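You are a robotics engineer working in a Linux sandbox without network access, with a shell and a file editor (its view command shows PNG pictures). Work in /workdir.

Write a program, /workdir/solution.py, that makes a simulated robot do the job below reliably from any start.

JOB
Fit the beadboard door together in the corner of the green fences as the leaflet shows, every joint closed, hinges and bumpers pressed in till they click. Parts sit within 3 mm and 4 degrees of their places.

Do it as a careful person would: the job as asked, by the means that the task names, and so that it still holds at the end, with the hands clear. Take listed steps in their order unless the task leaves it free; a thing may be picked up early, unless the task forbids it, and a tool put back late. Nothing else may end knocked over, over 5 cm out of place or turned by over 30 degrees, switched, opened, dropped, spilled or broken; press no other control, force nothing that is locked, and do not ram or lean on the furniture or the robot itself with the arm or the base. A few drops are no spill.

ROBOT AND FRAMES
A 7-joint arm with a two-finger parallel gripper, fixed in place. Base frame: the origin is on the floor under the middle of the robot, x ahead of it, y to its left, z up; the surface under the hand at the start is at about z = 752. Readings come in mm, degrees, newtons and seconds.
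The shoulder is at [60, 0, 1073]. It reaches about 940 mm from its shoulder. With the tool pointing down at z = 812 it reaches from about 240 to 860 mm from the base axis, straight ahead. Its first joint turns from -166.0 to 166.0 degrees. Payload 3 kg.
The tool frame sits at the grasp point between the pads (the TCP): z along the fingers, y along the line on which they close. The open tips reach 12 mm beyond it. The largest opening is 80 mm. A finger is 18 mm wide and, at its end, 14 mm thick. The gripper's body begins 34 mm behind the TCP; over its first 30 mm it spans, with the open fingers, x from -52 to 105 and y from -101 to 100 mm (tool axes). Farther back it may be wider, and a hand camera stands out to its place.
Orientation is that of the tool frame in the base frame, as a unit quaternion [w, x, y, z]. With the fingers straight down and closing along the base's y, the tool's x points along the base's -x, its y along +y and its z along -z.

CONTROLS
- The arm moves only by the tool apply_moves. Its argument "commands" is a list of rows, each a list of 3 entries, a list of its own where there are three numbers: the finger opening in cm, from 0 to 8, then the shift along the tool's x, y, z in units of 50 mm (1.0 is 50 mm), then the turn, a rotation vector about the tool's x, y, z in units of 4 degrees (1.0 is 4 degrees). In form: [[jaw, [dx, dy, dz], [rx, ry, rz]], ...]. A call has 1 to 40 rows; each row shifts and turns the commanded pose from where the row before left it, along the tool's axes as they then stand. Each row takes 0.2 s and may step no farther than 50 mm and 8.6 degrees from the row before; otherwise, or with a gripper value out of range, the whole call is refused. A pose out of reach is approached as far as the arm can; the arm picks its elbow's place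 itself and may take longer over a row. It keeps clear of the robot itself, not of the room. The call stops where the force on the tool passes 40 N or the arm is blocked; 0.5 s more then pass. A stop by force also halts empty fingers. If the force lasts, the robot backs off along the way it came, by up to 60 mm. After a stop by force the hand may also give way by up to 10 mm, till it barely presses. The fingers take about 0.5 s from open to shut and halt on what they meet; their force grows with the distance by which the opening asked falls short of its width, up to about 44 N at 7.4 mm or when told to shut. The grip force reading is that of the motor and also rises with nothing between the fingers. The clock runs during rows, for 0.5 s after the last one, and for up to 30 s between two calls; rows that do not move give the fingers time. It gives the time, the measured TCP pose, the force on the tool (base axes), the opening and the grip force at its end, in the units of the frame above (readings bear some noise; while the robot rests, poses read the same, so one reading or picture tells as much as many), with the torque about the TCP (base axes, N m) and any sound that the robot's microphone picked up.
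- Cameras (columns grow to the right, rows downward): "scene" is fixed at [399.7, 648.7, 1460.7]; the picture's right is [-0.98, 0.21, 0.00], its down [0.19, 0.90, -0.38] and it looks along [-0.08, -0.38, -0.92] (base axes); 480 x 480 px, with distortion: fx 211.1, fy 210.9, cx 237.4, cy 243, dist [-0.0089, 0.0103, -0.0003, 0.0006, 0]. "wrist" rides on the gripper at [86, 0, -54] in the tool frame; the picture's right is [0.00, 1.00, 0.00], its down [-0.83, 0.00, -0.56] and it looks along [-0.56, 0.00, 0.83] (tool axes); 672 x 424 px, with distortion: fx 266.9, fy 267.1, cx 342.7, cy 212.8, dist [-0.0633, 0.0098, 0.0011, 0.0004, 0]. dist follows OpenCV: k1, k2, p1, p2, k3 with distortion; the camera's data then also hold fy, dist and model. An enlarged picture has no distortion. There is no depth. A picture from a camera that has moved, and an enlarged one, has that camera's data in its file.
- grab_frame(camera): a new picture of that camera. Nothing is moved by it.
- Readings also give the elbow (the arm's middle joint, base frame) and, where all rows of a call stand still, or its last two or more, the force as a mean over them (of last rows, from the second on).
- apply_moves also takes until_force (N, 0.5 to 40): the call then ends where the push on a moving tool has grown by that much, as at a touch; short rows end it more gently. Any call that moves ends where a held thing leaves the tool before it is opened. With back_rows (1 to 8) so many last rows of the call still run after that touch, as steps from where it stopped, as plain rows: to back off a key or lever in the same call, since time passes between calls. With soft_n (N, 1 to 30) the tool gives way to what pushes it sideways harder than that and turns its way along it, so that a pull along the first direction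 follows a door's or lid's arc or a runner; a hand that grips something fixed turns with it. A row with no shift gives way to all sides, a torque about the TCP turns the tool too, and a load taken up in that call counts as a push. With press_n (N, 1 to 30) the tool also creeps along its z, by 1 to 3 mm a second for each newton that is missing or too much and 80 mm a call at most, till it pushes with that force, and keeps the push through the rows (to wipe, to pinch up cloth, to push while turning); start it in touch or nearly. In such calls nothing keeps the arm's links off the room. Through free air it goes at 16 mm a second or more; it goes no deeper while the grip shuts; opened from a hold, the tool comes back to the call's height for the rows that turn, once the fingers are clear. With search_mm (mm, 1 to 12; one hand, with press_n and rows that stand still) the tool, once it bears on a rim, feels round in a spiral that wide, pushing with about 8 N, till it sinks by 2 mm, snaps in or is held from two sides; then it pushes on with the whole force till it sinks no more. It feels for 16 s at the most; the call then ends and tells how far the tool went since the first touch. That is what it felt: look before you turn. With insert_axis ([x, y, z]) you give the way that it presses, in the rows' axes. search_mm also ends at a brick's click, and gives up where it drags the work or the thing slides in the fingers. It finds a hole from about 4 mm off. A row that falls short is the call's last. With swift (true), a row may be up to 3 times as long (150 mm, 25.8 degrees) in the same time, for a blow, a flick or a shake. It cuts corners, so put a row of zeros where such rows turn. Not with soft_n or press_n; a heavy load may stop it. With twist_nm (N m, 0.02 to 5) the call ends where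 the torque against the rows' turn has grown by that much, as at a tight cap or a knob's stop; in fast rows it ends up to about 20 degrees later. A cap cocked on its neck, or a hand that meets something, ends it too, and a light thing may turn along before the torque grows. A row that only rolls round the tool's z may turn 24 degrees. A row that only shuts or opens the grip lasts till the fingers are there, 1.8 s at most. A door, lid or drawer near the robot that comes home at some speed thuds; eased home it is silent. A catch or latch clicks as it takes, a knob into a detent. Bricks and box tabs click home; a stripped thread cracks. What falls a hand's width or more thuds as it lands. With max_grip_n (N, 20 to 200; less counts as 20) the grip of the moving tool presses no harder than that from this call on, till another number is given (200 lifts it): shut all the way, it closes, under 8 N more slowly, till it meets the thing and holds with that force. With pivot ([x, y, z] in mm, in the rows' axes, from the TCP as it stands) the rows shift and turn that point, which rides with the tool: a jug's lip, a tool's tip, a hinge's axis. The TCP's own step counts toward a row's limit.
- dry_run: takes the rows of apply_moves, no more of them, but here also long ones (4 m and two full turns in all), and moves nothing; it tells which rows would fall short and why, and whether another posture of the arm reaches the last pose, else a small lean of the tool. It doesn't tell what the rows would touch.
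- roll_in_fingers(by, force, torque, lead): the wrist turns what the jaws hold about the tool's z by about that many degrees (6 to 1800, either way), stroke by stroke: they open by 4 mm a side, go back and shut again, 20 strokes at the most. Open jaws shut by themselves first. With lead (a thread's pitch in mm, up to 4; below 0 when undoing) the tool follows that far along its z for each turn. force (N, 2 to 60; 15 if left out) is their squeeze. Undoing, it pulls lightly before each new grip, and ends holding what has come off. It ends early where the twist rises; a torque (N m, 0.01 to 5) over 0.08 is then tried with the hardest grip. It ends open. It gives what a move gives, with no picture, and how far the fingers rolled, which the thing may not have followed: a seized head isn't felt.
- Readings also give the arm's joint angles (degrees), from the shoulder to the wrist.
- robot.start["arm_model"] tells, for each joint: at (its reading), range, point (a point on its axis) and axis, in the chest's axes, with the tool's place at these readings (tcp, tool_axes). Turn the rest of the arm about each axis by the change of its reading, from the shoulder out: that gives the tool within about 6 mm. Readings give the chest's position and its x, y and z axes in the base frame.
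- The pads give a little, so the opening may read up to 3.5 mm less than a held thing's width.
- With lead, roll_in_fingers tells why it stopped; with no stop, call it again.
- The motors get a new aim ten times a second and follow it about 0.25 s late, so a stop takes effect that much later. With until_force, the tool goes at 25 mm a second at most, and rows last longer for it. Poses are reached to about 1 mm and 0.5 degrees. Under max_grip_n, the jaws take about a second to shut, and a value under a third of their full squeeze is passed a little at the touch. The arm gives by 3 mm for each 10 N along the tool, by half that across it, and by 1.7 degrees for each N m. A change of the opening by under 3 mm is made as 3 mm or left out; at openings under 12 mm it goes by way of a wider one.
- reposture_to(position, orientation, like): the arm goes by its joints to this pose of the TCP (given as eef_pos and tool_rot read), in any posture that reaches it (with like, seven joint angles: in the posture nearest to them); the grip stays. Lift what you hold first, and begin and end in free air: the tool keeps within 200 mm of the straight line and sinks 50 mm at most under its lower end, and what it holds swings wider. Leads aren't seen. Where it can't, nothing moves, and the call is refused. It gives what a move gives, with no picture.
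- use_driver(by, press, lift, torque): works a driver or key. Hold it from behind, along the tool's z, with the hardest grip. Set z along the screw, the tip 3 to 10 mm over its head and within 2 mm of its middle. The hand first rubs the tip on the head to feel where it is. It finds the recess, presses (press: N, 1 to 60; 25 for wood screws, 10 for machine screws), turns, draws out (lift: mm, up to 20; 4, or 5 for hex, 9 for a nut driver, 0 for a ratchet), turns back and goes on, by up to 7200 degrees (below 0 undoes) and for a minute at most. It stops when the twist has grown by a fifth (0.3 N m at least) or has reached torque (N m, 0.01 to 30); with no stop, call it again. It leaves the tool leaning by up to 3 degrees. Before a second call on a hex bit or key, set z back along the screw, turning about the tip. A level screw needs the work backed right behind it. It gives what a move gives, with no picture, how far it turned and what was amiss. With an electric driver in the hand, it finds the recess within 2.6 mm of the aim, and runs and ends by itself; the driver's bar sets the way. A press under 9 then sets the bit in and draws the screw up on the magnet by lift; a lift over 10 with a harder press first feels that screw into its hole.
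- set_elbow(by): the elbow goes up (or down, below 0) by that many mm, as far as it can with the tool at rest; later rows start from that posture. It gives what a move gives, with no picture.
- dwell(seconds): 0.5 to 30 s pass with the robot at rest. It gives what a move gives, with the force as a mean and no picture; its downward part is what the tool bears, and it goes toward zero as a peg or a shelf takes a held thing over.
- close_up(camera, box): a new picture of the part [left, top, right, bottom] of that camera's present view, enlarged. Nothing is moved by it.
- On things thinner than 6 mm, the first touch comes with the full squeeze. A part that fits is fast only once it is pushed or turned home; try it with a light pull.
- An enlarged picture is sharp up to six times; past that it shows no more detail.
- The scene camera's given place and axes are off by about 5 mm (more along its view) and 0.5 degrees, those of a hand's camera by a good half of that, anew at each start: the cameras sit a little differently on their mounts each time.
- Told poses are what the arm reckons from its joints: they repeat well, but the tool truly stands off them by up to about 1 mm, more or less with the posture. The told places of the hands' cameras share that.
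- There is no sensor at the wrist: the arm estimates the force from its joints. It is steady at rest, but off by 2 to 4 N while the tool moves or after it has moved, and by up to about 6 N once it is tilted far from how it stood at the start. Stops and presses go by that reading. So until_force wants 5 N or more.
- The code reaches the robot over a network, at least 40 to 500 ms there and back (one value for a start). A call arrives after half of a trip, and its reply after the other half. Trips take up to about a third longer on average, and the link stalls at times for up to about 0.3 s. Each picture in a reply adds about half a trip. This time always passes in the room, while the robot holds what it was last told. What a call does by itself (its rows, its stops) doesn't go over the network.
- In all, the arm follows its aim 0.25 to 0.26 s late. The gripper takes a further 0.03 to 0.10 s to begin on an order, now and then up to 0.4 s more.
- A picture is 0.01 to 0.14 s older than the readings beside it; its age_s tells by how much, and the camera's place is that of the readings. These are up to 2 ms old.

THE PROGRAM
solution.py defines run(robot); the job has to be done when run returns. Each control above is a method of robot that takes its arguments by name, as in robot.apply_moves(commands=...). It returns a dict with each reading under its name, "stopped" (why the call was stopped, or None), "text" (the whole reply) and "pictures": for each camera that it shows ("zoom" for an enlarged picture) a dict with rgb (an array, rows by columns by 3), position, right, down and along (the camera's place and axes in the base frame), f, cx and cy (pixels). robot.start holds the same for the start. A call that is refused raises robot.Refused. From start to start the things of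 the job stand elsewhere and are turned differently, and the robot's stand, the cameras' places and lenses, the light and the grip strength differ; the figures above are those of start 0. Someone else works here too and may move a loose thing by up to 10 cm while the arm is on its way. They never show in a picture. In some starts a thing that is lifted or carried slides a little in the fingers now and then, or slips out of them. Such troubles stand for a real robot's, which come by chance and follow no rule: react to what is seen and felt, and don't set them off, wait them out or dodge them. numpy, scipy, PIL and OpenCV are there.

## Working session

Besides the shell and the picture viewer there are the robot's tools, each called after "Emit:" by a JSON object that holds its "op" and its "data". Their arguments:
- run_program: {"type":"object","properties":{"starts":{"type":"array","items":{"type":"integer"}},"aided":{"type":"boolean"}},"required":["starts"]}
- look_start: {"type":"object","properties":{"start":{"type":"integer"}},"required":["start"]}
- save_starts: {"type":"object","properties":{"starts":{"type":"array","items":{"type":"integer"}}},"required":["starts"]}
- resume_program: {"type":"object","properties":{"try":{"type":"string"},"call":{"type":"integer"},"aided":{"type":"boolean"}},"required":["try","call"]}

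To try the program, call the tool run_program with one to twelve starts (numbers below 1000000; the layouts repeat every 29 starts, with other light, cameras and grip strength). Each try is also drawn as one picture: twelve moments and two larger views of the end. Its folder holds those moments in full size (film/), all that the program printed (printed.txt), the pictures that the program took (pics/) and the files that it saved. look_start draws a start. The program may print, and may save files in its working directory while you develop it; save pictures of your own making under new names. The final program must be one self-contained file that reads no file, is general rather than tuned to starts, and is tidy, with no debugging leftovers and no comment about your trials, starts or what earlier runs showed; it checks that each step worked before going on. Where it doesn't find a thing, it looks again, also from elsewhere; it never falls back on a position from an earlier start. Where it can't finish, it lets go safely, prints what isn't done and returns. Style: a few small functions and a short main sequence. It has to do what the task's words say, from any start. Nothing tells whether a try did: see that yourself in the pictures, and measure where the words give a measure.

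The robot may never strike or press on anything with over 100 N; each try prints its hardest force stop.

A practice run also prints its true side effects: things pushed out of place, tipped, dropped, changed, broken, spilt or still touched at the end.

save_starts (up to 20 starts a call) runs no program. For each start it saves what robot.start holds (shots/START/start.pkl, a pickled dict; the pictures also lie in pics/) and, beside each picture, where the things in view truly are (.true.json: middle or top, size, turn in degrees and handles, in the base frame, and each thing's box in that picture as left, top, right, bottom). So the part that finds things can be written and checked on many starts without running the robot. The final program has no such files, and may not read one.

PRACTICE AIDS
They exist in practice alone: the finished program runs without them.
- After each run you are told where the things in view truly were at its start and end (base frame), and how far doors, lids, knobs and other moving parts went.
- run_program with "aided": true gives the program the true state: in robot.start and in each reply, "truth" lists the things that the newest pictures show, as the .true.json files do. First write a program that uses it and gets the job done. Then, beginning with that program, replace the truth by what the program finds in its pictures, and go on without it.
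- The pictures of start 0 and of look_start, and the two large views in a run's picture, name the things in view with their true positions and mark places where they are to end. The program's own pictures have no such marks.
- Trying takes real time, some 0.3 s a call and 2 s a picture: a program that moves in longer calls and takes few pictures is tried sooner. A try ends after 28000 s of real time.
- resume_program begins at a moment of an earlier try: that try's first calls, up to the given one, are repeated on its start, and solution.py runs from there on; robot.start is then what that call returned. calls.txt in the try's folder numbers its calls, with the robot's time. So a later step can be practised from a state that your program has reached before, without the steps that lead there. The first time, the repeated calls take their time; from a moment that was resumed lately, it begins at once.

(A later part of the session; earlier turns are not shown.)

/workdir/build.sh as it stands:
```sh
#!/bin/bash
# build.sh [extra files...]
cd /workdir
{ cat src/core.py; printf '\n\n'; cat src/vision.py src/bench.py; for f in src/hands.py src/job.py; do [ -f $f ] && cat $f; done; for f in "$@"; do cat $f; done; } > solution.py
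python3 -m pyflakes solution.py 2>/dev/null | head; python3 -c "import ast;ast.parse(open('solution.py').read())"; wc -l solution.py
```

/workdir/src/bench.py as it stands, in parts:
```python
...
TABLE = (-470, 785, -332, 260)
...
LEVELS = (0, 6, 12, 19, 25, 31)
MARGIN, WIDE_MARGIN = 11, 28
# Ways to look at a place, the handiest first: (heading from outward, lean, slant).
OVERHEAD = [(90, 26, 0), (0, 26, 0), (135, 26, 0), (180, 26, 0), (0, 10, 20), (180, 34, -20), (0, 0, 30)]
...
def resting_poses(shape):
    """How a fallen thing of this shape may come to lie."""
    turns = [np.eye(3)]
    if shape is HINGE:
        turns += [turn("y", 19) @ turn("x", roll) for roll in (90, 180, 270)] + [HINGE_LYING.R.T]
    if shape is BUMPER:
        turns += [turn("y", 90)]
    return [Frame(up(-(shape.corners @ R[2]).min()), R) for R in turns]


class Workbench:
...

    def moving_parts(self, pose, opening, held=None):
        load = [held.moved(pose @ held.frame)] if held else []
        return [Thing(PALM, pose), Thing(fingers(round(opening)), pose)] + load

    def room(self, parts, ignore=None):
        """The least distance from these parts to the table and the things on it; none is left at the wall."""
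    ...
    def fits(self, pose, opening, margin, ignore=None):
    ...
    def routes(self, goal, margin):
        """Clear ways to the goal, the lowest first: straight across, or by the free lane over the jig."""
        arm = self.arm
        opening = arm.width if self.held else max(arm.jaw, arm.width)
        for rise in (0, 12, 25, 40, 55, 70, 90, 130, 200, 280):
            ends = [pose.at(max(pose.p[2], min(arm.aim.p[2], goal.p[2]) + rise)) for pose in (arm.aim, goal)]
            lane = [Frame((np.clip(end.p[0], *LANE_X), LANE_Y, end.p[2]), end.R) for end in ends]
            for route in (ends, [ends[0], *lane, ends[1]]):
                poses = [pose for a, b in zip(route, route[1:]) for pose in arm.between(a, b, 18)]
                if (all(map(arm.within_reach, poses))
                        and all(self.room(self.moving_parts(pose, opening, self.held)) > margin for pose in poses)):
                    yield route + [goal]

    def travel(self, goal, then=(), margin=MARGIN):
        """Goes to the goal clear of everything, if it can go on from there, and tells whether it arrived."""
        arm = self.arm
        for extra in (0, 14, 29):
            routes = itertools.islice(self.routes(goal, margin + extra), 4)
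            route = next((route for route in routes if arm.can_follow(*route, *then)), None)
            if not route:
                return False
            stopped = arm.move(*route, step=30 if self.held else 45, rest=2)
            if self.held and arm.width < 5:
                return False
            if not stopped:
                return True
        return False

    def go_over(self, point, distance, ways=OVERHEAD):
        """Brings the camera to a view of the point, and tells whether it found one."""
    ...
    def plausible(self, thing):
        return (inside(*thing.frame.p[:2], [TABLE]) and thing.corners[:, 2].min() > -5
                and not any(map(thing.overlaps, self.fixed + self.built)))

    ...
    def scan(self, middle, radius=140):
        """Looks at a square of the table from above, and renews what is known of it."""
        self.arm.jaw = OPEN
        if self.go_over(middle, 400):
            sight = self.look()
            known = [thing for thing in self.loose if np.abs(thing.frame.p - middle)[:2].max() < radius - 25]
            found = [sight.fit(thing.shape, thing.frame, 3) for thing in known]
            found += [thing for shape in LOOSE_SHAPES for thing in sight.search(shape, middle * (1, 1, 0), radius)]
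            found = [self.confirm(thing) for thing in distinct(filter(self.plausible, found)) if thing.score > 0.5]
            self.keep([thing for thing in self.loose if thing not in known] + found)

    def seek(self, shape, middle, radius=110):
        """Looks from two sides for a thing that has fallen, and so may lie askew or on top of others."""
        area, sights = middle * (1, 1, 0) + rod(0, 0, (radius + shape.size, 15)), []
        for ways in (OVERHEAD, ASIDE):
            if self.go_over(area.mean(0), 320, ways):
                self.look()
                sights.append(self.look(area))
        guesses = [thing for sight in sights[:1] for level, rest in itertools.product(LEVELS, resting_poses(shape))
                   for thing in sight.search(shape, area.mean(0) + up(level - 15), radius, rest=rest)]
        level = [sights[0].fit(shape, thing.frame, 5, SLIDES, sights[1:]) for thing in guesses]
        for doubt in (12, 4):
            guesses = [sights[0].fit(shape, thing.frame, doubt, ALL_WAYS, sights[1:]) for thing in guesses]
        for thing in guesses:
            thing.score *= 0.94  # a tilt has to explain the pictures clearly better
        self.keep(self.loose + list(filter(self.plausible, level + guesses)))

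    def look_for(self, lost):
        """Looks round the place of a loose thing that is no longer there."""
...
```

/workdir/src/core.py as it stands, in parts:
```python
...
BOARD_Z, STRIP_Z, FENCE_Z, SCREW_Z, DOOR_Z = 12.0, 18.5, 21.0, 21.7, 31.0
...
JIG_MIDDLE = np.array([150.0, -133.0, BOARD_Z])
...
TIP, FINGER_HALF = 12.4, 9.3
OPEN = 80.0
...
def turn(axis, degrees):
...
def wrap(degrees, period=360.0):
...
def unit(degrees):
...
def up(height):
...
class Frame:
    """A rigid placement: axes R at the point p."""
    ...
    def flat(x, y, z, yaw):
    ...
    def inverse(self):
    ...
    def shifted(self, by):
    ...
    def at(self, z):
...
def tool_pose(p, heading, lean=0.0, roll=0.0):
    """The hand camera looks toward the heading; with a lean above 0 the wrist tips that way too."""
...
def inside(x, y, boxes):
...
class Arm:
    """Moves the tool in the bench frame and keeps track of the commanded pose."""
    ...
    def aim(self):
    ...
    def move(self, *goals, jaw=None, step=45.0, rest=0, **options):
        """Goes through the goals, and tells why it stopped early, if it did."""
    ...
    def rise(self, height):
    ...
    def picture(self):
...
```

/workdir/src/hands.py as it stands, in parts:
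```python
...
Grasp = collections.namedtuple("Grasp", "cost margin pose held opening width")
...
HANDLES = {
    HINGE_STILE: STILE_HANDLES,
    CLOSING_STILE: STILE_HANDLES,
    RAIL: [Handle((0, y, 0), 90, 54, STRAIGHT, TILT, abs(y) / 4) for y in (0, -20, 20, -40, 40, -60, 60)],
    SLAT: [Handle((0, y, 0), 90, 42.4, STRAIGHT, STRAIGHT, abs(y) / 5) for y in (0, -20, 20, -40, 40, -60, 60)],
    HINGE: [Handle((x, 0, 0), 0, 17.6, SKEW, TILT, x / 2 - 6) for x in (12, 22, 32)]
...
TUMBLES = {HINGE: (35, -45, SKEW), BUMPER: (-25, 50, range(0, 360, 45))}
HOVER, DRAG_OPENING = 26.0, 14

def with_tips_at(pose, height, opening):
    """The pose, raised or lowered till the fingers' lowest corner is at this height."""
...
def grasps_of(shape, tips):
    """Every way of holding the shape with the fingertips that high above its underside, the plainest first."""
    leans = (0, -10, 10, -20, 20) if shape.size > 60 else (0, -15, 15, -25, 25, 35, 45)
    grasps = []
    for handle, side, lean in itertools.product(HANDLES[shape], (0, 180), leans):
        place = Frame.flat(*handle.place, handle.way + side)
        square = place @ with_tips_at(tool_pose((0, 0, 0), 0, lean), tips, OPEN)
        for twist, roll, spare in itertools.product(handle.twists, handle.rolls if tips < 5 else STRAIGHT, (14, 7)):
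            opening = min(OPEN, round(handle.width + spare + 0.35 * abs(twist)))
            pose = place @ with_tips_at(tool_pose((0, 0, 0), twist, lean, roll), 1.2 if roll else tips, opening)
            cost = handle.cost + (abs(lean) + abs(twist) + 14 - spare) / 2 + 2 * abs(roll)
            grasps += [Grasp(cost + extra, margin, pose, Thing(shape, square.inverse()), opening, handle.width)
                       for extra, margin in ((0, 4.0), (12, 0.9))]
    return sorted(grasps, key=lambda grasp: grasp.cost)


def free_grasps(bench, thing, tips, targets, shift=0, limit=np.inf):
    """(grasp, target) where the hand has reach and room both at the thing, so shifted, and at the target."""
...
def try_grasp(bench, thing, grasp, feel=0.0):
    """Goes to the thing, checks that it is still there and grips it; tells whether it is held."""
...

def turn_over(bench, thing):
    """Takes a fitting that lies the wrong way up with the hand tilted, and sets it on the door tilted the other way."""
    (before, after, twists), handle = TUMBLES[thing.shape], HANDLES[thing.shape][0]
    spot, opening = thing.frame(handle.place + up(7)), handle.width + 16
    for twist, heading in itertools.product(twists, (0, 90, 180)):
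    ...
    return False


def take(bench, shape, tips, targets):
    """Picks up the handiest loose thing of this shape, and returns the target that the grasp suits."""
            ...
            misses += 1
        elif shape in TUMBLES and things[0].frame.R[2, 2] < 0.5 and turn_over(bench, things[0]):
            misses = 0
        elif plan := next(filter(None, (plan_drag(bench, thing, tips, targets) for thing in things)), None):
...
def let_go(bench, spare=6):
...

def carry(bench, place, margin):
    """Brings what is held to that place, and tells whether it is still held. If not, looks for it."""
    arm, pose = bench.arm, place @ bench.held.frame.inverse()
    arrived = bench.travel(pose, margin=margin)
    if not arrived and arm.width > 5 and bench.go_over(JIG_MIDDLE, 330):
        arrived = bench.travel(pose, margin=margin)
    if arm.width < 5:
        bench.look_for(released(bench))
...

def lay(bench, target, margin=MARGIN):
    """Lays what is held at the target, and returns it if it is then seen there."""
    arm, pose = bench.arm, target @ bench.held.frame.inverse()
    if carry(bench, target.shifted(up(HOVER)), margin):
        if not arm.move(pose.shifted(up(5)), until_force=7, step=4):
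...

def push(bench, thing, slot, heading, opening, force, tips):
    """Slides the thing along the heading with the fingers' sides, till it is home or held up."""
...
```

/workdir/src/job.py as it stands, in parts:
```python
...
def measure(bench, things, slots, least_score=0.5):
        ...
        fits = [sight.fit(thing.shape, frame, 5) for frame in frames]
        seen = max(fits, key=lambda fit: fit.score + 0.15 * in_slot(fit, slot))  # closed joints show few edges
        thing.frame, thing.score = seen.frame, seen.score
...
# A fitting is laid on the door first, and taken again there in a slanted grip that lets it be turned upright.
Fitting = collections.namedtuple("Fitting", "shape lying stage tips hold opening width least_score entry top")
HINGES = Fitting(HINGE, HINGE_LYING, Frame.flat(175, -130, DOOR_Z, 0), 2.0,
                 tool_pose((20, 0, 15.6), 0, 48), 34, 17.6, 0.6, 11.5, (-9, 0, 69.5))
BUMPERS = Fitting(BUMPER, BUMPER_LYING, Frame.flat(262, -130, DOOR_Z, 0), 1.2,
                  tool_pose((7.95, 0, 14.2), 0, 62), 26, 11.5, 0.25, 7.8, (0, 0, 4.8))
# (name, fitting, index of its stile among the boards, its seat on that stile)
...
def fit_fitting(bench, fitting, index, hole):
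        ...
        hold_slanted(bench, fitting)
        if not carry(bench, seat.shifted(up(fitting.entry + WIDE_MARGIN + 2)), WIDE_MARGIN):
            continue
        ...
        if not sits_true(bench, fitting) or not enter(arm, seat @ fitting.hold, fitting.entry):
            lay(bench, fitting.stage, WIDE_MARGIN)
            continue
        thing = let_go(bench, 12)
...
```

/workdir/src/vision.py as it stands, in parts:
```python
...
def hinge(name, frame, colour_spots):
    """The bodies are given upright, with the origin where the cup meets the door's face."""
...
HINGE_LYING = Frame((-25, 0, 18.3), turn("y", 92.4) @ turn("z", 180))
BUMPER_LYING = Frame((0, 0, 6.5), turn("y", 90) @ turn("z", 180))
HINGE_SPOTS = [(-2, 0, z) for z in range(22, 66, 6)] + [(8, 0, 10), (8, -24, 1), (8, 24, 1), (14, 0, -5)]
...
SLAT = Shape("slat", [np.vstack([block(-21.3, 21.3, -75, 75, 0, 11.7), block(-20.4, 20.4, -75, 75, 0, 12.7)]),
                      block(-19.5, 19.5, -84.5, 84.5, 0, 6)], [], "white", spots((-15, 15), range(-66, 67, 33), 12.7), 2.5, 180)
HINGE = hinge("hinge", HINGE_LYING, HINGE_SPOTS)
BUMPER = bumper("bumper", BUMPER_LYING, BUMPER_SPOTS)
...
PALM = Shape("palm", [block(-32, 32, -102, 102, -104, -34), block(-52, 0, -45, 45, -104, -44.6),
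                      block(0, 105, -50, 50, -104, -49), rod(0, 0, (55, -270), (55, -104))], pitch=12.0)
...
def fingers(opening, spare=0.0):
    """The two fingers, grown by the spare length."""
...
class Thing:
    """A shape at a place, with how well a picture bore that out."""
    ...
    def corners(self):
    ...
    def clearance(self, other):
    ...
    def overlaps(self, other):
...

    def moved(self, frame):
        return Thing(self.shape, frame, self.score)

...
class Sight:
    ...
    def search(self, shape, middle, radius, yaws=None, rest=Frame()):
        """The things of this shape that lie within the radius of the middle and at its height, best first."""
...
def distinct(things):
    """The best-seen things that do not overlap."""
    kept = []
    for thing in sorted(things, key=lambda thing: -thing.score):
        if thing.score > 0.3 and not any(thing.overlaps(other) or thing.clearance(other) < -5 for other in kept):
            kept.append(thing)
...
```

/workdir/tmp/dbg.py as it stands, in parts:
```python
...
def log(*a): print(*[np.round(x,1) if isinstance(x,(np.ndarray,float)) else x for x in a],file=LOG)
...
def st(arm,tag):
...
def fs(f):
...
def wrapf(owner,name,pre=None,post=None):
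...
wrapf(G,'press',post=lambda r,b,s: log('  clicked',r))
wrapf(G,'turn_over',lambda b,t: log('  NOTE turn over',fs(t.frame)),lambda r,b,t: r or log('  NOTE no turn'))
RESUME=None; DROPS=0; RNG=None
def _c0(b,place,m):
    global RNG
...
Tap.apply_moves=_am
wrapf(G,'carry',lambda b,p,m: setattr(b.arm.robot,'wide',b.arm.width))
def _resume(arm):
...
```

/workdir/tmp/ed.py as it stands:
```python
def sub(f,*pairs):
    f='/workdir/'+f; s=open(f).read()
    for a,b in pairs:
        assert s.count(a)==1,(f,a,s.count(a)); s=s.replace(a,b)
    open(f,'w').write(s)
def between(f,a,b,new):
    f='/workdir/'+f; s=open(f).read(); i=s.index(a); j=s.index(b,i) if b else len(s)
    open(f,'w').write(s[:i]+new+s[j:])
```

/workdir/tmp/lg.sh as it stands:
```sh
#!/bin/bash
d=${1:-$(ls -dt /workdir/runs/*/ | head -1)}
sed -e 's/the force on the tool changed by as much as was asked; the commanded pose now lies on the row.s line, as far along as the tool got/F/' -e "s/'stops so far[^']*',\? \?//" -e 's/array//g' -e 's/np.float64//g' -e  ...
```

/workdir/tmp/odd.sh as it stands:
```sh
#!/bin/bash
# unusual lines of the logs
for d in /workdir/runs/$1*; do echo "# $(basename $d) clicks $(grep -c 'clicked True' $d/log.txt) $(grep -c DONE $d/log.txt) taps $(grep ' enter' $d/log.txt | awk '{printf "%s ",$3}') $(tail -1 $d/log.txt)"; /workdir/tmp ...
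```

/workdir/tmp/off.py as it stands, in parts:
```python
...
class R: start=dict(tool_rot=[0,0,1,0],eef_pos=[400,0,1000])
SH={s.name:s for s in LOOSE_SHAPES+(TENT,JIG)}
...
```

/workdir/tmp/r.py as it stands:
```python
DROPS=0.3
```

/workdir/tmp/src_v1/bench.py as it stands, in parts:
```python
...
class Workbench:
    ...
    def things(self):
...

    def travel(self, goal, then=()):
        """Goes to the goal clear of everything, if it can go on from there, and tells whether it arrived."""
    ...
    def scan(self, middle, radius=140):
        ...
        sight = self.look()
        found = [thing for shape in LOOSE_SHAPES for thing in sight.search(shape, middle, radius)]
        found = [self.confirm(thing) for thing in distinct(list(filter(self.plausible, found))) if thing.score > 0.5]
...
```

```bash
cd /workdir; for s in 13 14 15; do tmp/odd.sh 029_start$s 175 60 | grep -v "^== " | sed -E 's/ F \[.*//; s/^ LOST.*//' | grep -v '^$'; done
```

```text
# 029_start13 clicks 4 1 taps 0 0 0 0  cpu 130.2 MB 310
!!STOP FORCED drop 3/10 n 88 p [ -17. -133. 63.] a [91. 0. 0.]
 SEEK hinge stile [ -17. -133. 40.] ['1.00 (-58.5 -127.3 0.0 y1.6) T(-58.0 -126.0 9.2 y1 t0)'] cpu 2 n 102
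 drag hinge stile (-58.5 -127.3 0.0 y1.6) [-163. 0. 0.] [-20. -22. 0.]
 NOT there hinge stile score 0.31 (-62.2 -127.5 0.0 y-0.1) 0.31 was (-58.5 -127.3 0.0 y1.6) T(-74.2 -218.6 9.2 y2 t0)
 SEEK hinge stile [ -58. -127. 0.] ['1.00 (-74.3 -219.6 0.0 y2.0) T(-74.2 -218.6 9.2 y2 t0)'] cpu 3 n 119
!!STOP FORCED drop 7/18 n 161 p [ 316. -115. 63.] a [-30. -0. 0.]
 SEEK rail [ 316. -115. 40.] ['0.97 (366.0 -142.7 19.0 y-129.1) T(367.0 -142.3 28.2 y-129 t0)'] cpu 1 n 173
!!STOP FORCED drop 18/25 n 440 p [ 238. -139. 71.] a [16. 0. -0.]
 SEEK hinge [ 226. -142. 57.] ['0.78 (250.0 -145.0 31.9 y13.6) T(254.6 -143.0 48.2 y-0 t93)'] cpu 15 n 451
!!STOP FORCED drop 5/32 n 477 p [ 169. -117. 137.] a [28. 34. 0.]
 SEEK hinge [ 155. -125. 117.] ['0.76 (230.7 -123.0 31.9 y37.4) T(234.8 -120.4 49.2 y37 t92)'] cpu 12 n 488
!!STOP FORCED drop 18/32 n 520 p [ 82. -81. 137.] a [118. -12. -0.]
 SEEK hinge [ 81. -77. 112.] ['0.73 (86.4 -65.4 31.9 y95.3) T(87.0 -60.3 49.2 y10 t91)'] cpu 14 n 531
!!STOP FORCED drop 4/19 n 593 p [464. -76. 41.] a [122. -0. -0.]
 SEEK hinge [458. -66. 27.] ['0.90 (496.3 -59.6 0.0 y-64.7) T(498.5 -63.2 18.2 y-65 t92)'] cpu 14 n 605
 sits False 0.97 [-5.8 -0.7 -0.3] [ 1. -3.3 -0.9] w 11.6
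 measured False hinge stile 0.65 (23.0 -130.1 12.0 y1.8) T(27.6 -129.5 21.2 y-0 t0)
 measured False rail 0.37 (138.8 -26.8 12.0 y-89.9) T(140.8 -26.3 21.2 y-90 t0)
 measured False rail 0.37 (141.4 -232.0 12.0 y90.1) T(140.0 -232.1 21.2 y90 t0)
 measured False closing stile 0.55 (252.6 -129.9 12.0 y-179.9) T(253.2 -130.3 21.2 y180 t0)
!!STOP FORCED drop 1/5 n 723 p [ 263. -131. 71.] a [-0. 0. 0.]
 SEEK bumper [ 263. -131. 57.] ['0.94 (262.7 -105.4 31.0 y-0.1) T(260.2 -104.8 37.2 y-90 t90)'] cpu 4 n 734
 measured False hinge stile 0.50 (27.3 -130.1 12.0 y0.1) T(27.6 -129.5 21.2 y-0 t0)
 measured False rail 0.42 (141.0 -27.1 12.0 y-90.0) T(140.8 -26.3 21.2 y-90 t0)
 measured False rail 0.41 (139.3 -231.9 12.0 y90.1) T(140.0 -232.1 21.2 y90 t0)
 measured False closing stile 0.74 (256.6 -129.5 12.0 y-177.8) T(253.9 -129.6 21.2 y180 t0)
# 029_start14 clicks 4 1 taps 0 3 1 0  cpu 123.3 MB 327
 NOT there rail score 0.00 (-180.9 -210.7 0.0 y0.6) 0.00 was (-181.9 -209.2 0.0 y-3.2) T(-92.2 -189.6 8.9 y-2 t0)
 SEEK rail [-182. -209. 0.] ['0.98 (-92.2 -190.9 0.0 y-1.5) T(-92.2 -189.6 8.9 y-2 t0)'] cpu 1 n 129
!!STOP FORCED drop 3/19 n 203 p [-172. -207. 56.] a [91. -0. 0.]
 SEEK slat [-172. -207. 41.] ['0.96 (-219.7 -217.0 0.0 y1.4) T(-220.1 -217.3 5.9 y1 t0)'] cpu 1 n 215
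!!STOP FORCED drop 3/18 n 257 p [ 474. -212. 56.] a [90. -0. -0.]
 SEEK slat [ 474. -212. 41.] ['0.93 (544.5 -222.4 0.0 y4.3) T(544.2 -222.8 5.9 y4 t0)'] cpu 1 n 274
 drag slat (544.5 -222.4 0.0 y4.3) [145. 0. 0.] [ 21. -21. 0.]
!!STOP FORCED drop 12/18 n 364 p [ 437. -211. 56.] a [83. -0. 0.]
 SEEK rail [ 437. -211. 40.] ['0.95 (479.8 -202.1 0.0 y-174.6) T(479.9 -202.4 8.9 y-175 t0)'] cpu 2 n 379
 NOT there closing stile score 0.96 (381.4 -150.9 0.0 y-177.3) 0.96 was (380.1 -135.7 0.0 y-177.3) T(380.8 -136.0 8.9 y-177 t0)
 SEEK closing stile [ 380. -136. 0.] ['1.00 (380.4 -135.7 0.0 y-177.2) T(380.8 -136.0 8.9 y-177 t0)'] cpu 2 n 427
!!STOP stopped in row 5: the held thing left the tool; th n 436 p [ 330. -140. 57.] a [91. -1. -0.]
 SEEK closing stile [ 330. -140. 40.] ['1.00 (378.9 -135.2 0.0 y-176.3) T(379.4 -134.6 8.9 y-176 t0)'] cpu 2 n 448
 NOT there closing stile score 0.97 (380.3 -149.0 0.0 y-176.3) 0.96 was (378.9 -135.2 0.0 y-176.3) T(379.4 -134.6 8.9 y-176 t0)
 SEEK closing stile [ 379. -135. 0.] ['1.00 (379.0 -135.0 0.0 y-176.2) T(379.4 -134.6 8.9 y-176 t0)'] cpu 2 n 465
!!STOP FORCED drop 12/15 n 513 p [ 187. -129. 71.] a [-180. -0. -0.]
 SEEK hinge [ 175. -129. 57.] ['0.77 (177.7 -130.2 31.9 y0.3) T(181.4 -130.6 48.9 y0 t92)'] cpu 13 n 524
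!!STOP FORCED drop 8/21 n 580 p [413. -68. 54.] a [ 13. -25. 5.]
 SEEK hinge [401. -70. 37.] ['0.87 (452.3 -50.5 0.0 y3.9) T(457.1 -51.1 17.9 y3 t92)'] cpu 16 n 594
!!STOP FORCED drop 7/18 n 659 p [ 437. -127. 51.] a [-22. 0. 0.]
 SEEK bumper [ 437. -127. 38.] ['0.98 (507.4 -117.7 0.0 y-29.9) T(505.2 -116.1 5.9 y60 t90)'] cpu 4 n 671
!!STOP FORCED drop 1/13 n 681 p [ 453. -120. 35.] a [-23. -0. 0.]
 SEEK bumper [ 453. -120. 22.] ['0.99 (487.4 -144.4 0.0 y-28.9) T(484.8 -142.3 5.9 y61 t90)', '0.70 (484.6 -148.9 16.8 y58.1 t90) T(484.8 -142.3 5.9 y61 t90)'] cpu 4 n 693
 NOTE turn over (484.6 -148.9 16.8 y58.1 t90)
 NOT there bumper score 0.00 (476.1 -145.5 16.8 y59.2 t90) 0.00 was (484.6 -148.9 16.8 y58.1 t90) T(484.8 -142.3 5.9 y61 t90)
 SEEK bumper [ 485. -149. 17.] ['0.99 (487.2 -144.5 0.0 y-29.1) T(484.8 -142.3 5.9 y61 t90)'] cpu 4 n 709
!!STOP FORCED drop 7/36 n 785 p [ 270. -126. 297.] a [22. 62. 1.]
 travel FAILED [ 210. -123. 597.] [173. 26. 0.] from [ 270. -126. 297.] 
 travel FAILED [ 221. -162. 597.] [-142. 26. 0.] from [ 270. -126. 297.] 
 travel FAILED [ 257. -182. 597.] [-97. 26. 0.] from [ 270. -126. 297.] 
NOTE straighten [-15. 37. 94. 60. -37. 125. 23.] [ 39. 11. -1. 63. 0. 116. -0.]
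 SEEK bumper [ 263. -129. 283.] ['0.95 (264.2 -131.1 31.0 y22.7) T(261.3 -132.6 36.9 y-69 t90)'] cpu 4 n 797
# 029_start15 clicks 4 1 taps 4 0 0 2  cpu 232.9 MB 325
!!STOP FORCED drop 4/10 n 86 p [ 5. -137. 64.] a [89. 0. -0.]
 SEEK hinge stile [ 5. -137. 41.] ['0.93 (-57.5 -127.4 10.6 y-5.5 t24) T(-61.6 -127.0 19.4 y-6 t25)'] cpu 2 n 100
 SEEK hinge stile [ -58. -128. 11.] ['1.00 (-62.7 -129.1 0.0 y-1.7) T(-62.3 -129.1 8.4 y-2 t0)'] cpu 2 n 120
 grip False
 drag hinge stile (-62.7 -129.1 0.0 y-1.7) [-163. 0. 0.] [-12. -28. 0.]
!!STOP FORCED drop 5/9 n 143 p [ 31. -144. 61.] a [90. 0. 0.]
 SEEK hinge stile [ 31. -144. 38.] ['0.98 (14.9 -145.6 19.0 y-3.0) T(14.7 -145.5 27.4 y-3 t11)'] cpu 1 n 155
!!STOP FORCED drop 1/18 n 197 p [-149. -166. 78.] a [83. -0. -0.]
 SEEK rail [-149. -166. 55.] ['0.97 (-177.9 -178.2 0.0 y0.8) T(-177.0 -176.9 8.4 y1 t0)'] cpu 1 n 209
!!STOP FORCED drop 13/18 n 219 p [161. -29. 77.] a [ 0. -0. -0.]
 SEEK rail [162. -29. 54.] ['0.87 (111.9 -49.3 25.7 y-75.3 t7) T(113.2 -48.9 33.4 y-76 t7)'] cpu 1 n 230
!!STOP FORCED drop 10/20 n 304 p [ 411. -173. 57.] a [91. 0. -0.]
 SEEK slat [ 411. -173. 43.] ['0.95 (476.2 -179.3 19.0 y2.0) T(476.4 -179.9 24.4 y2 t0)', '0.76 (479.4 -175.7 0.0 y2.1) T(476.4 -179.9 24.4 y2 t0)'] cpu 1 n 318
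!!STOP FORCED drop 5/8 n 486 p [ 283. -143. 54.] a [90. -0. -0.]
 SEEK closing stile [ 283. -143. 37.] ['1.00 (284.9 -142.6 12.0 y179.7) T(285.5 -144.1 20.4 y180 t0)'] cpu 2 n 497
!!STOP stopped in row 5: the held thing left the tool; th n 544 p [ 587. -134. 36.] a [-30. -0. 0.]
 SEEK hinge [ 577. -128. 21.] ['0.80 (584.6 -124.3 0.0 y-28.3) T(589.6 -127.8 17.4 y-114 t91)'] cpu 14 n 557
!!STOP FORCED drop 11/18 n 567 p [ 245. -130. 65.] a [-4. -0. -0.]
 NOT there hinge score 0.24 (174.7 -117.8 31.0 y-17.8) 0.28 was (175.0 -130.0 31.0 y0.0) T(205.7 -130.4 48.4 y-0 t92)
 SEEK hinge [ 175. -130. 31.] ['0.69 (201.0 -129.7 31.9 y0.2) T(205.7 -130.4 48.4 y-0 t92)'] cpu 14 n 585
 sits False 0.81 [-3.9 -0. 0.4] [ 0.4 3.5 -0.4] w 17.5
!!STOP FORCED drop 15/31 n 615 p [ 129. -101. 127.] a [69. 13. 0.]
 SEEK hinge [ 126. -108. 103.] ['0.72 (116.8 -72.1 31.9 y87.0) T(118.1 -68.0 48.4 y87 t92)'] cpu 14 n 626
!!STOP FORCED drop 12/15 n 642 p [ 186. -131. 71.] a [ 0. 0. -0.]
 SEEK hinge [ 174. -131. 57.] ['0.62 (174.5 -129.8 31.9 y1.4) T(178.8 -130.4 48.4 y1 t92)'] cpu 14 n 653
!!STOP FORCED drop 2/19 n 814 p [542. -11. 36.] a [-174. 15. -0.]
 SEEK bumper [542. -8. 21.] ['0.87 (577.7 26.5 4.8 y-118.2 t90) T(575.1 20.0 7.4 y150 t180)', '0.79 (574.9 25.1 10.8 y-79.3 t90) T(575.1 20.0 7.4 y150 t180)'] cpu 4 n 826
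 NOTE turn over (577.7 26.5 4.8 y-118.2 t90)
!!STOP stopped in row 1: the force on the tool passed its n 848 p [ 147. -136. 51.] a [-104. 32. 1.]
 SEEK bumper [ 147. -126. 39.] ['0.91 (152.1 -113.7 31.0 y172.1) T(155.5 -114.0 36.4 y82 t90)'] cpu 4 n 861
 grip False
!!STOP FORCED drop 16/23 n 887 p [266. -39. 101.] a [ 79. -18. 0.]
 SEEK bumper [269. -26. 91.] ['0.77 (283.8 -0.9 35.8 y-139.4 t90) T(280.9 -3.3 35.4 y56 t49)'] cpu 5 n 898
 NOTE turn over (574.9 25.1 10.8 y-79.3 t90)
 NOT there bumper score 0.00 (574.6 26.7 10.8 y-79.1 t90) 0.00 was (574.9 25.1 10.8 y-79.3 t90) T(280.9 -3.3 35.4 y56 t49)
 SEEK bumper [575. 25. 11.] T(280.9 -3.3 35.4 y56 t49) cpu 0 n 918
 NOTE turn over (283.8 -0.9 35.8 y-139.4 t90)
 NOT there bumper score 0.57 (278.8 -6.1 35.8 y-139.4 t90) 0.58 was (283.8 -0.9 35.8 y-139.4 t90) T(280.9 -3.3 35.4 y56 t49)
 SEEK bumper [284. -1. 36.] T(280.9 -3.3 35.4 y56 t49) cpu 4 n 932
 SEEK bumper [ 60. -60. 0.] T(266.9 -243.0 30.4 y14 t0) cpu 7 n 968
 SEEK bumper [240. -60. 0.] ['0.74 (283.4 0.1 38.1 y48.6 t98) T(280.9 -3.3 35.4 y56 t49)'] cpu 6 n 976
```

```bash
cd /workdir; grep -n -A12 "turn over (577" runs/029_start15/log.txt | cut -c1-220; sed -n '826,852p' runs/029_start15/calls.txt | tr '\n' ';'; ls runs/029_start15/pics | awk -F_ '$1>826 && $1<856' | tr '\n' ' '
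```

```text
216:  NOTE turn over (577.7 26.5 4.8 y-118.2 t90)
217-  there bumper 0.99 (577.7 26.5 4.8 y-118.2 t90) -> (580.9 26.8 4.8 y-115.5 t90) T(575.1 20.0 7.4 y150 t180)
218-  grip cost 0 [ 19. -25.   0.]
219-  let go (140.3 -128.0 37.5 y-179.8 t47) w 11.6
220-  there bumper 0.80 (139.8 -128.1 39.2 y-180.0 t47) -> (143.6 -127.8 39.2 y179.1 t47) T(146.3 -133.1 36.4 y91 t90)
221-  there bumper 0.74 (143.6 -127.8 39.2 y179.1 t47) -> (146.6 -126.2 39.2 y179.6 t47) T(146.3 -133.1 36.4 y91 t90)
222-  grip cost 29 [-104.   32.    1.]
223-!!STOP stopped in row 1: the force on the tool passed its n 848 p [ 147. -136.   51.] a [-104.   32.    1.] F [-2.  1.  0.] w 0.0 J [  31.   25.    4.  130. -152.    8.  -26.]
224-  LOST bumper (146.6 -126.2 39.2 y179.6 t47)
225-  scan [ 147. -126.   39.] []
226-  SEEK bumper [ 147. -126.   39.] ['0.91 (152.1 -113.7 31.0 y172.1) T(155.5 -114.0 36.4 y82 t90)'] cpu 4 n 861
227-  grip False
228-  there bumper 0.93 (152.1 -113.7 31.0 y172.1) -> (152.8 -113.6 31.0 y170.4) T(155.5 -114.0 36.4 y82 t90)
826 1198.0 s close_up;827 1202.8 s dry_run;828 1208.0 s apply_moves;829 1208.1 s grab_frame;830 1209.0 s apply_moves;831 1210.5 s apply_moves;832 1211.9 s apply_moves;833 1213.7 s apply_moves;834 1214.0 s dry_run;835 1218.8 s apply_moves;836 1220.5 s apply_moves;837 1222.8 s apply_moves;838 1223.6 s apply_moves;839 1225.0 s apply_moves;840 1226.2 s apply_moves;841 1226.3 s grab_frame;842 1227.8 s dry_run;843 1235.8 s apply_moves;844 1235.8 s grab_frame;845 1236.7 s apply_moves;846 1238.3 s apply_moves;847 1239.6 s apply_moves;848 1240.6 s apply_moves;849 1242.0 s apply_moves;850 1243.3 s apply_moves;851 1243.4 s dry_run;852 1247.3 s apply_moves;832_wrist.json 832_wrist.png 835_wrist.json 835_wrist.png 843_wrist.json 843_wrist.png 844_zoom.json 844_zoom.png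 
```

```bash
cd /workdir; cat > tmp/e1.py <<'EOF'
from ed import *
sub('src/vision.py',
('''    def moved(self, frame):
''','''    def rivals(self, other):
        """Whether the two cannot both be there, or are readings of the same thing at two heights."""
        apart = np.linalg.norm((self.frame.p - other.frame.p)[:2])
        return ((self.shape is other.shape and apart < max(10, 0.3 * self.shape.size))
                or self.overlaps(other) or self.clearance(other) < -5)

    def moved(self, frame):
'''),
('''    """The best-seen things that do not overlap."""''','''    """The best-seen things that are no rivals."""'''),
('not any(thing.overlaps(other) or thing.clearance(other) < -5 for other in kept)','not any(map(thing.rivals, kept))'),
('''BUMPER_LYING = Frame(''','''BUMPER_LYING = Frame('''),
('''HINGE = hinge(''','''FACE_DOWN = Frame(up(12.7), turn("y", 180))
HINGE = hinge('''))
sub('src/bench.py',
('''MARGIN, WIDE_MARGIN = 11, 28
''','''HINGE_SLID = Frame((-18, 0, 0))  # how far a hinge may slide out of the fingers and still be held
'''),
('''    def travel(self, goal, then=(), margin=MARGIN):''','''    def travel(self, goal, then=()):'''),
('''        for extra in (0, 14, 29):
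            routes = itertools.islice(self.routes(goal, margin + extra), 4)''','''        for margin in (11, 25, 40):
            routes = itertools.islice(self.routes(goal, margin), 4)'''),
('''    def moving_parts(self, pose, opening, held=None):
        load = [held.moved(pose @ held.frame)] if held else []
        return [Thing(PALM, pose), Thing(fingers(round(opening)), pose)] + load
''','''    def moving_parts(self, pose, opening, *load):
        hand = [Thing(PALM, pose), Thing(fingers(round(opening)), pose)]
        return hand + [thing.moved(pose @ thing.frame) for thing in load]
'''),
('''        arm = self.arm
        opening = arm.width if self.held else max(arm.jaw, arm.width)
''','''        arm, held = self.arm, self.held
        opening, load = (arm.width, [held]) if held else (max(arm.jaw, arm.width), [])
        if held and held.shape is HINGE:
            load.append(held.moved(held.frame @ HINGE_SLID))
'''),
('self.moving_parts(pose, opening, self.held)','self.moving_parts(pose, opening, *load)'),
('''    if shape is BUMPER:
        turns += [turn("y", 90)]
''','''    if shape is BUMPER:
        turns += [turn("y", 90)]
    if shape is SLAT:
        turns += [FACE_DOWN.R]
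'''),
('''        return (inside(*thing.frame.p[:2], [TABLE]) and thing.corners[:, 2].min() > -5
''','''        return (inside(*thing.frame.p[:2], [TABLE]) and thing.corners[:, 2].min() > -5 and self.room([thing]) < 4
'''),
('''        for thing in guesses:
            thing.score *= 0.94  # a tilt has to explain the pictures clearly better
''','''        for thing in level + guesses:
            thing.score *= 1 if thing.frame.R[2, 2] > 0.9999 else 0.94  # a tilt has to fit clearly better
'''),
('''        self.arm.jaw = OPEN
        if self.go_over(middle, 400):''','''        self.arm.jaw, middle = OPEN, middle * (1, 1, 0)
        if self.go_over(middle, 400):'''),
('sight.search(shape, middle * (1, 1, 0), radius)]','sight.search(shape, middle, radius)]'))
sub('src/hands.py',
('def carry(bench, place, margin):','def carry(bench, place):'),
('''    arrived = bench.travel(pose, margin=margin)
    if not arrived and arm.width > 5 and bench.go_over(JIG_MIDDLE, 330):
        arrived = bench.travel(pose, margin=margin)
''','''    arrived = bench.travel(pose) or (arm.width > 5 and bench.go_over(JIG_MIDDLE, 330) and bench.travel(pose))
'''),
('def lay(bench, target, margin=MARGIN):','def lay(bench, target):'),
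('if carry(bench, target.shifted(up(HOVER)), margin):','if carry(bench, target.shifted(up(HOVER))):'),
('''    grasps = []
    for handle, side, lean in itertools.product(HANDLES[shape], (0, 180), leans):
        place = Frame.flat(*handle.place, handle.way + side)
''','''    faces, grasps = [Frame(), FACE_DOWN] if shape is SLAT else [Frame()], []
    for face, handle, side, lean in itertools.product(faces, HANDLES[shape], (0, 180), leans):
        place = face @ Frame.flat(*handle.place, handle.way + side)
'''),
('''        elif shape in TUMBLES and things[0].frame.R[2, 2] < 0.5 and turn_over(bench, things[0]):
''','''        elif shape in TURNERS and things[0].frame.R[2, 2] < 0.5 and TURNERS[shape](bench, things[0]):
'''),
('''HOVER, DRAG_OPENING''','''TURNING_PLACES = [Frame.flat(170, -263, BOARD_Z, yaw) @ FACE_DOWN for yaw in (90, -90)]
HOVER, DRAG_OPENING'''))
between('src/hands.py','def turn_over(','def take(','''def grasp_at(thing, pose, opening, width):
    return Grasp(0, 0, thing.frame.inverse() @ pose, thing.moved(pose.inverse() @ thing.frame), opening, width)


def turn_fitting(bench, thing):
    """Takes a fitting that lies the wrong way up with the hand tilted, and sets it on the door tilted the other way."""
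    (before, after, twists), handle = TUMBLES[thing.shape], HANDLES[thing.shape][0]
    spot, opening = thing.frame(handle.place + up(7)), handle.width + 16
    for twist, heading in itertools.product(twists, (0, 90, 180)):
        pose = with_tips_at(tool_pose(spot, thing.frame.yaw + twist, before), thing.corners[:, 2].min() + 1.5, opening)
        grasp, end = grasp_at(thing, pose, opening, handle.width), tool_pose(JIG_MIDDLE, heading, after)
        lowest = min(part.corners[:, 2].min() for part in bench.moving_parts(end, opening, grasp.held))
        end = end.shifted(up(DOOR_Z + 1 - lowest))
        if bench.fits(pose, opening, 0, thing) and bench.fits(end, opening, 0, thing):
            if try_grasp(bench, thing, grasp) and (thing := lay(bench, end @ grasp.held.frame)):
                bench.look_for(thing)
            return True
    return False


def turn_slat(bench, thing):
    """Brings a slat that lies face down to a free place; there stands it on end and swings it down in the fingers."""
    arm, middle = bench.arm, TURNING_PLACES[0].p
    if np.linalg.norm(thing.frame.p - middle) > 8 or abs(wrap(thing.frame.yaw - 90, 180)) > 5:
        grasp, target = next(free_grasps(bench, thing, 1.5, TURNING_PLACES), (None, None))
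        if grasp and try_grasp(bench, thing, grasp):
            lay(bench, target)
        return grasp is not None
    foot = thing.frame.at(BOARD_Z).p + (78, 0, 0)
    grasp = grasp_at(thing, with_tips_at(tool_pose(foot - (3, 0, 0), 0, 50), BOARD_Z + 1, 54), 54, 42.4)
    if try_grasp(bench, thing, grasp) and carry(bench, tool_pose(foot + (-20, 0, 180), 0, -45) @ grasp.held.frame):
        arm.move(arm.aim.shifted(up(-35)), until_force=7, step=3)
        radius = np.linalg.norm(arm.pose.p - foot) - 2
        arc = [tool_pose(foot + turn("y", -angle) @ up(radius), 0, min(0, angle - 55)) for angle in range(10, 87, 4)]
        arm.move(*arc, until_force=25, step=5)
        thing = let_go(bench, 12)
        thing.frame = TURNING_PLACES[0]
        bench.look_for(thing)
    return True


TURNERS = {HINGE: turn_fitting, BUMPER: turn_fitting, SLAT: turn_slat}


''')
between('src/hands.py','def push(',None,'''def pushing_poses(bench, thing, slot, heading, opening, tips):
    """(opening, the hand's pose at the end of the push, the run-up) for the pushes that have room to begin."""
    way, across = unit(heading), unit(heading + 90)
    rear, home = ((frame(thing.shape.corners) @ way).min() for frame in (thing.frame, slot))
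    beside, run_up = thing.frame.at(0).p, max(home - rear, 0) + 7
    quarter = np.ptp(thing.corners @ across) / 4
    for gap, side in ((opening, 0), (0, 0), (0, -quarter), (0, quarter)):
        spot = beside + (home - FINGER_HALF - beside @ way) * way + side * across
        ends = [with_tips_at(tool_pose(spot, heading, 0, roll), tips, gap) for roll in (0, -6, 6, -12, 12, -18, 18)]
        end = max(ends, key=lambda end: min(6, bench.room([Thing(PALM, end.shifted(-k * way)) for k in (0, run_up)])))
        if bench.fits(end.shifted(-run_up * way), gap, -1, thing):
            yield gap, end, run_up


def push(bench, thing, slot, heading, opening, force, tips):
    """Slides the thing along the heading with the fingers' sides, till it is home or held up."""
    arm, way = bench.arm, unit(heading)
    for arm.jaw, end, run_up in pushing_poses(bench, thing, slot, heading, opening, tips):
        start, near, eased = (end.shifted(-length * way) for length in (run_up, 9, 12))
        if not bench.travel(start.shifted(up(HOVER))):
            continue
        blocked = arm.move(start, until_force=8, step=5)
        if not blocked:
            pause = [near, near, eased, eased] if run_up > 20 else []  # lets a slat that hangs off the strips tip flat
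            if not arm.move(*pause, end.shifted(-3 * way), until_force=force, step=4):
                arm.move(end.shifted((4 + 0.6 * force) * way), until_force=force, step=1.5)
            short = (end.p - arm.pose.p) @ way
            thing.frame = thing.frame.shifted((run_up - 7 - short) * way)
            arm.move(end.shifted(-(short + 4) * way), rest=1)
        arm.rise(HOVER)
        if not blocked:
            return
''')
sub('src/job.py',
('seat.shifted(up(fitting.entry + WIDE_MARGIN + 2)), WIDE_MARGIN):','seat.shifted(up(fitting.entry + fitting.hover))):'),
('lay(bench, fitting.stage, WIDE_MARGIN)\n','lay(bench, fitting.stage)\n'),
('least_score entry top','least_score hover entry top'),('17.6, 0.6, 11.5,','17.6, 0.6, 31, 11.5,'),('11.5, 0.25, 7.8,','11.5, 0.25, 13, 7.8,'),
('fit.score + 0.15 * in_slot','fit.score + 0.25 * in_slot'))
sub('tmp/dbg.py',('def _c0(b,place,m):','def _c0(b,place):'),("lambda b,p,m: setattr(b.arm.robot,'wide'","lambda b,p: setattr(b.arm.robot,'wide'"),
("wrapf(G,'turn_over',lambda b,t: log('  NOTE turn over',fs(t.frame)),lambda r,b,t: r or log('  NOTE no turn'))",
 "for _s in list(TURNERS): wrapf(TURNERS,_s,lambda b,t: log('  NOTE turn over',fs(t.frame)),lambda r,b,t: r or log('  NOTE no turn'))"))
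EOF
cd tmp && python3 e1.py && cd .. && ./build.sh; cat > tmp/t16.py <<'EOF'
exec(open('/workdir/tmp/off.py').read())
for p in [q for a in sys.argv[2:] for q in sorted(glob.glob('/workdir/runs/%s/seek_*.pkl'%a))]:
    b=load(p); D=b.D
    if D['shape'] not in sys.argv[1].split(','): continue
    S=list(b.sights); b.go_over=lambda *a:True; L=iter([None,S[0],None,S[1]]); b.look=lambda *a: next(L)
    sh=SH[D['shape']]; b.loose=[t for t in b.loose if not(t.shape is sh and t.corners[:,2].min()>3)]
    t=time.time(); b.seek(sh,D['middle'])
    def tr(t):
        c=[(b.arm.bench.inverse()(x['centre']),x['tilt']) for x in D['truth'] or [] if x['name'].endswith(sh.name.split()[-1])]
        if not c: return ''
        q,tl=min(c,key=lambda c:np.linalg.norm(c[0]-t.frame.p)); return 'T%s t%d'%(q.round(),tl)
    print(p[14:-4],['%.2f %s %s'%(t.score,fs(t.frame),tr(t)) for t in b.loose if t.shape is sh and np.abs(t.frame.p-D['middle'])[:2].max()<150])
EOF
timeout 550 python3 tmp/t16.py slat,bumper '027*' '029_start9' '029_start1[345]' | cut -c1-200
```

```text
1381 solution.py
027_start0/seek_223 ['0.93 (-428.8 -245.4 0.0 y1.4) T[-428. -246.    6.] t0', '0.92 (-224.0 -128.0 0.0 y77.0) T[-224. -128.    6.] t0']
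027_start3/seek_465 ['1.00 (383.0 -160.7 0.0 y60.3) T[ 383. -163.    5.] t90']
027_start4/seek_259 ['0.96 (-263.2 -98.0 0.0 y16.6) T[-263.  -98.    6.] t0']
027_start5/seek_159 ['0.97 (-374.7 -201.0 0.0 y7.1) T[-375. -201.    5.] t0', '0.96 (-322.1 -152.3 0.0 y12.6) T[-322. -152.    5.] t0']
027_start5/seek_238 ['0.99 (-322.4 -152.6 0.0 y12.6) T[-322. -152.    5.] t0', '0.97 (-374.9 -201.3 0.0 y7.2) T[-375. -201.    5.] t0']
027_start5/seek_283 ['0.98 (-374.6 -200.8 0.0 y7.1) T[-375. -201.    5.] t0']
027_start8/seek_275 ['0.97 (-61.9 50.8 0.0 y109.4) T[-62.  53.   5.] t0']
029_start9/seek_217 ['0.96 (-280.7 -78.5 0.0 y11.6) T[-281.  -78.    6.] t0']
029_start9/seek_303 ['0.90 (261.7 -189.2 24.7 y-178.7 t180) T[ 262. -191.   18.] t180']
029_start9/seek_318 ['0.89 (261.7 -189.6 24.7 y-178.8 t180) T[ 262. -191.   18.] t180']
029_start13/seek_734 ['0.94 (262.7 -105.4 31.0 y-0.1) T[ 260. -105.   37.] t90']
029_start14/seek_215 ['0.96 (-219.7 -217.0 0.0 y1.4) T[-220. -217.    6.] t0']
029_start14/seek_274 ['0.93 (544.5 -222.4 0.0 y4.3) T[ 544. -223.    6.] t0']
029_start14/seek_671 ['0.98 (507.4 -117.7 0.0 y-29.9) T[ 505. -116.    6.] t90']
029_start14/seek_693 ['0.99 (487.4 -144.4 0.0 y-28.9) T[ 485. -142.    6.] t90']
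029_start14/seek_709 ['0.99 (487.2 -144.5 0.0 y-29.1) T[ 485. -142.    6.] t90']
029_start14/seek_797 ['0.95 (264.2 -131.1 31.0 y22.7) T[ 261. -133.   37.] t90']
029_start15/seek_1004 ['0.70 (285.5 -5.3 40.1 y-63.2 t101) T[281.  -3.  35.] t49']
029_start15/seek_1030 ['0.84 (241.3 -149.4 36.0 y-163.3 t94) T[ 247. -145.   38.] t180']
029_start15/seek_1056 []
029_start15/seek_318 ['0.89 (475.4 -179.6 24.7 y-178.0 t180) T[ 476. -180.   24.] t0']
029_start15/seek_826 ['0.83 (575.8 19.2 -1.3 y-60.7 t19) T[575.  20.   7.] t180']
029_start15/seek_861 ['0.91 (152.1 -113.7 31.0 y172.1) T[ 156. -114.   36.] t90']
029_start15/seek_898 ['0.73 (282.6 -10.4 37.6 y-175.8 t79) T[281.  -3.  35.] t49']
029_start15/seek_918 []
029_start15/seek_932 []
029_start15/seek_968 []
029_start15/seek_976 ['0.75 (283.3 -0.1 36.6 y-159.8 t80) T[281.  -3.  35.] t49']
029_start15/seek_990 ['0.70 (285.3 -2.0 37.8 y103.5 t96) T[281.  -3.  35.] t49']
```

```bash
cd /workdir; cat > tmp/e1.py <<'EOF'
from ed import *
sub('src/bench.py',(' > -5 and self.room([thing]) < 4\n',' > -5\n'),
('''        for thing in level + guesses:
            thing.score *= 1 if thing.frame.R[2, 2] > 0.9999 else 0.94  # a tilt has to fit clearly better
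''','''        for thing in guesses + [thing for thing in level if thing.frame.R[2, 2] < -0.9]:
            thing.score *= 0.93  # lying askew or upside down has to fit clearly better
'''))
EOF
cd tmp && python3 e1.py && cd .. ; timeout 550 python3 tmp/t16.py slat,bumper '029_start9' '029_start12' '029_start1[45]' | cut -c1-200 | uniq -f1 | awk 'NR<6 || !/start12/'; echo "RESUME=('029_start9',318)" > tmp/r.py; cat >> tmp/r.py <<'EOF'
_su2=set_up
def set_up(arm):
    b=_su2(arm); b.look_for([t for t in b.loose if t.shape is SLAT][0]); return b
_mv2=Arm.move
def _m2(a,*g,**k):
    s=_mv2(a,*g,**k)
    if k.get('until_force')==25 and len(g)>5: st(a,'ARC %s'%s); a.picture(); raise KeyError('stop')
    return s
Arm.move=_m2
EOF
./build.sh tmp/dbg.py tmp/r.py
```

```text
029_start9/seek_217 ['0.96 (-280.7 -78.5 0.0 y11.6) T[-281.  -78.    6.] t0']
029_start9/seek_303 ['0.89 (261.7 -189.2 24.7 y-178.7 t180) T[ 262. -191.   18.] t180']
029_start9/seek_318 ['0.88 (261.7 -189.6 24.7 y-178.8 t180) T[ 262. -191.   18.] t180']
029_start12/seek_247 ['0.99 (-64.8 57.6 0.0 y81.5) T[-67.  60.   5.] t0']
029_start12/seek_264 ['1.00 (-65.1 57.8 0.0 y81.5) T[-67.  60.   5.] t0']
029_start14/seek_215 ['0.96 (-219.7 -217.0 0.0 y1.4) T[-220. -217.    6.] t0']
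029_start14/seek_274 ['0.93 (544.5 -222.4 0.0 y4.3) T[ 544. -223.    6.] t0']
029_start14/seek_671 ['0.98 (507.4 -117.7 0.0 y-29.9) T[ 505. -116.    6.] t90']
029_start14/seek_693 ['0.99 (487.4 -144.4 0.0 y-28.9) T[ 485. -142.    6.] t90']
029_start14/seek_709 ['0.99 (487.2 -144.5 0.0 y-29.1) T[ 485. -142.    6.] t90']
029_start14/seek_797 ['0.95 (264.2 -131.1 31.0 y22.7) T[ 261. -133.   37.] t90']
029_start15/seek_1004 ['0.71 (282.9 -10.3 35.8 y126.6 t90) T[281.  -3.  35.] t49']
029_start15/seek_1030 ['0.87 (239.2 -144.1 35.8 y-2.9 t90) T[ 247. -145.   38.] t180']
029_start15/seek_1056 []
029_start15/seek_318 ['0.95 (476.2 -179.3 19.0 y2.0) T[ 476. -180.   24.] t0']
029_start15/seek_826 ['0.87 (577.7 26.5 4.8 y-118.2 t90) T[575.  20.   7.] t180']
029_start15/seek_861 ['0.91 (152.1 -113.7 31.0 y172.1) T[ 156. -114.   36.] t90']
029_start15/seek_898 ['0.77 (283.8 -0.9 35.8 y-139.4 t90) T[281.  -3.  35.] t49']
029_start15/seek_918 []
029_start15/seek_976 ['0.74 (283.3 -0.1 36.6 y-159.8 t80) T[281.  -3.  35.] t49']
029_start15/seek_990 ['0.71 (282.9 -10.4 35.8 y124.8 t90) T[281.  -3.  35.] t49']
1560 solution.py
```

Emit:
{"op": "resume_program", "data": {"try": "029_start9", "call": 318, "aided": true}}

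```text
start 9: the program ran to its end; ended at 566 s after 43 calls; force stops 0; side effects: bead slat3 is still touched; picture: runs/030_start9/film.png
truly, at the start (base frame, mm): hinge stile middle [320.0, 464.0, 749.0], turned -46.0 degrees; closing stile middle [681.0, 137.0, 749.0], turned 139.0 degrees; door rail middle [245.0, 497.0, 749.0], turned -43.0 degrees; door rail middle [702.0, 25.0, 749.0], turned 126.0 degrees; beadboard slat middle [162.0, 536.0, 746.0], turned -49.0 degrees; beadboard slat middle [759.0, -30.0, 746.0], turned -45.0 degrees; beadboard slat middle [567.0, 559.0, 746.0], turned -141.0 degrees; beadboard slat middle [211.0, 706.0, 746.0], turned -32.0 degrees; press-in hinge middle [863.0, -26.0, 758.0], turned 45.0 degrees; press-in hinge middle [887.0, 195.0, 758.0], turned 35.0 degrees; door bumper middle [540.0, 42.0, 746.0], turned -62.0 degrees; door bumper middle [834.0, 141.0, 746.0], turned -70.0 degrees
truly, at the end (base frame, mm): hinge stile middle [433.0, 395.0, 761.0], turned -45.0 degrees; closing stile middle [681.0, 137.0, 749.0], turned 139.0 degrees; door rail middle [585.0, 388.0, 761.0], turned -135.0 degrees; door rail middle [702.0, 25.0, 749.0], turned 126.0 degrees; beadboard slat middle [467.0, 361.0, 765.0], turned 135.0 degrees; beadboard slat middle [527.0, 301.0, 765.0], turned -45.0 degrees; beadboard slat middle [443.0, 199.0, 759.0], turned 46.0 degrees; beadboard slat middle [497.0, 331.0, 765.0], turned -45.0 degrees; press-in hinge middle [863.0, -26.0, 758.0], turned 45.0 degrees; press-in hinge middle [887.0, 195.0, 758.0], turned 35.0 degrees; door bumper middle [540.0, 42.0, 746.0], turned -62.0 degrees; door bumper middle [834.0, 141.0, 746.0], turned -70.0 degrees
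                                                            ^^^^^^^^^^^^^^^^^^^^^^
KeyError: 'stop'
```

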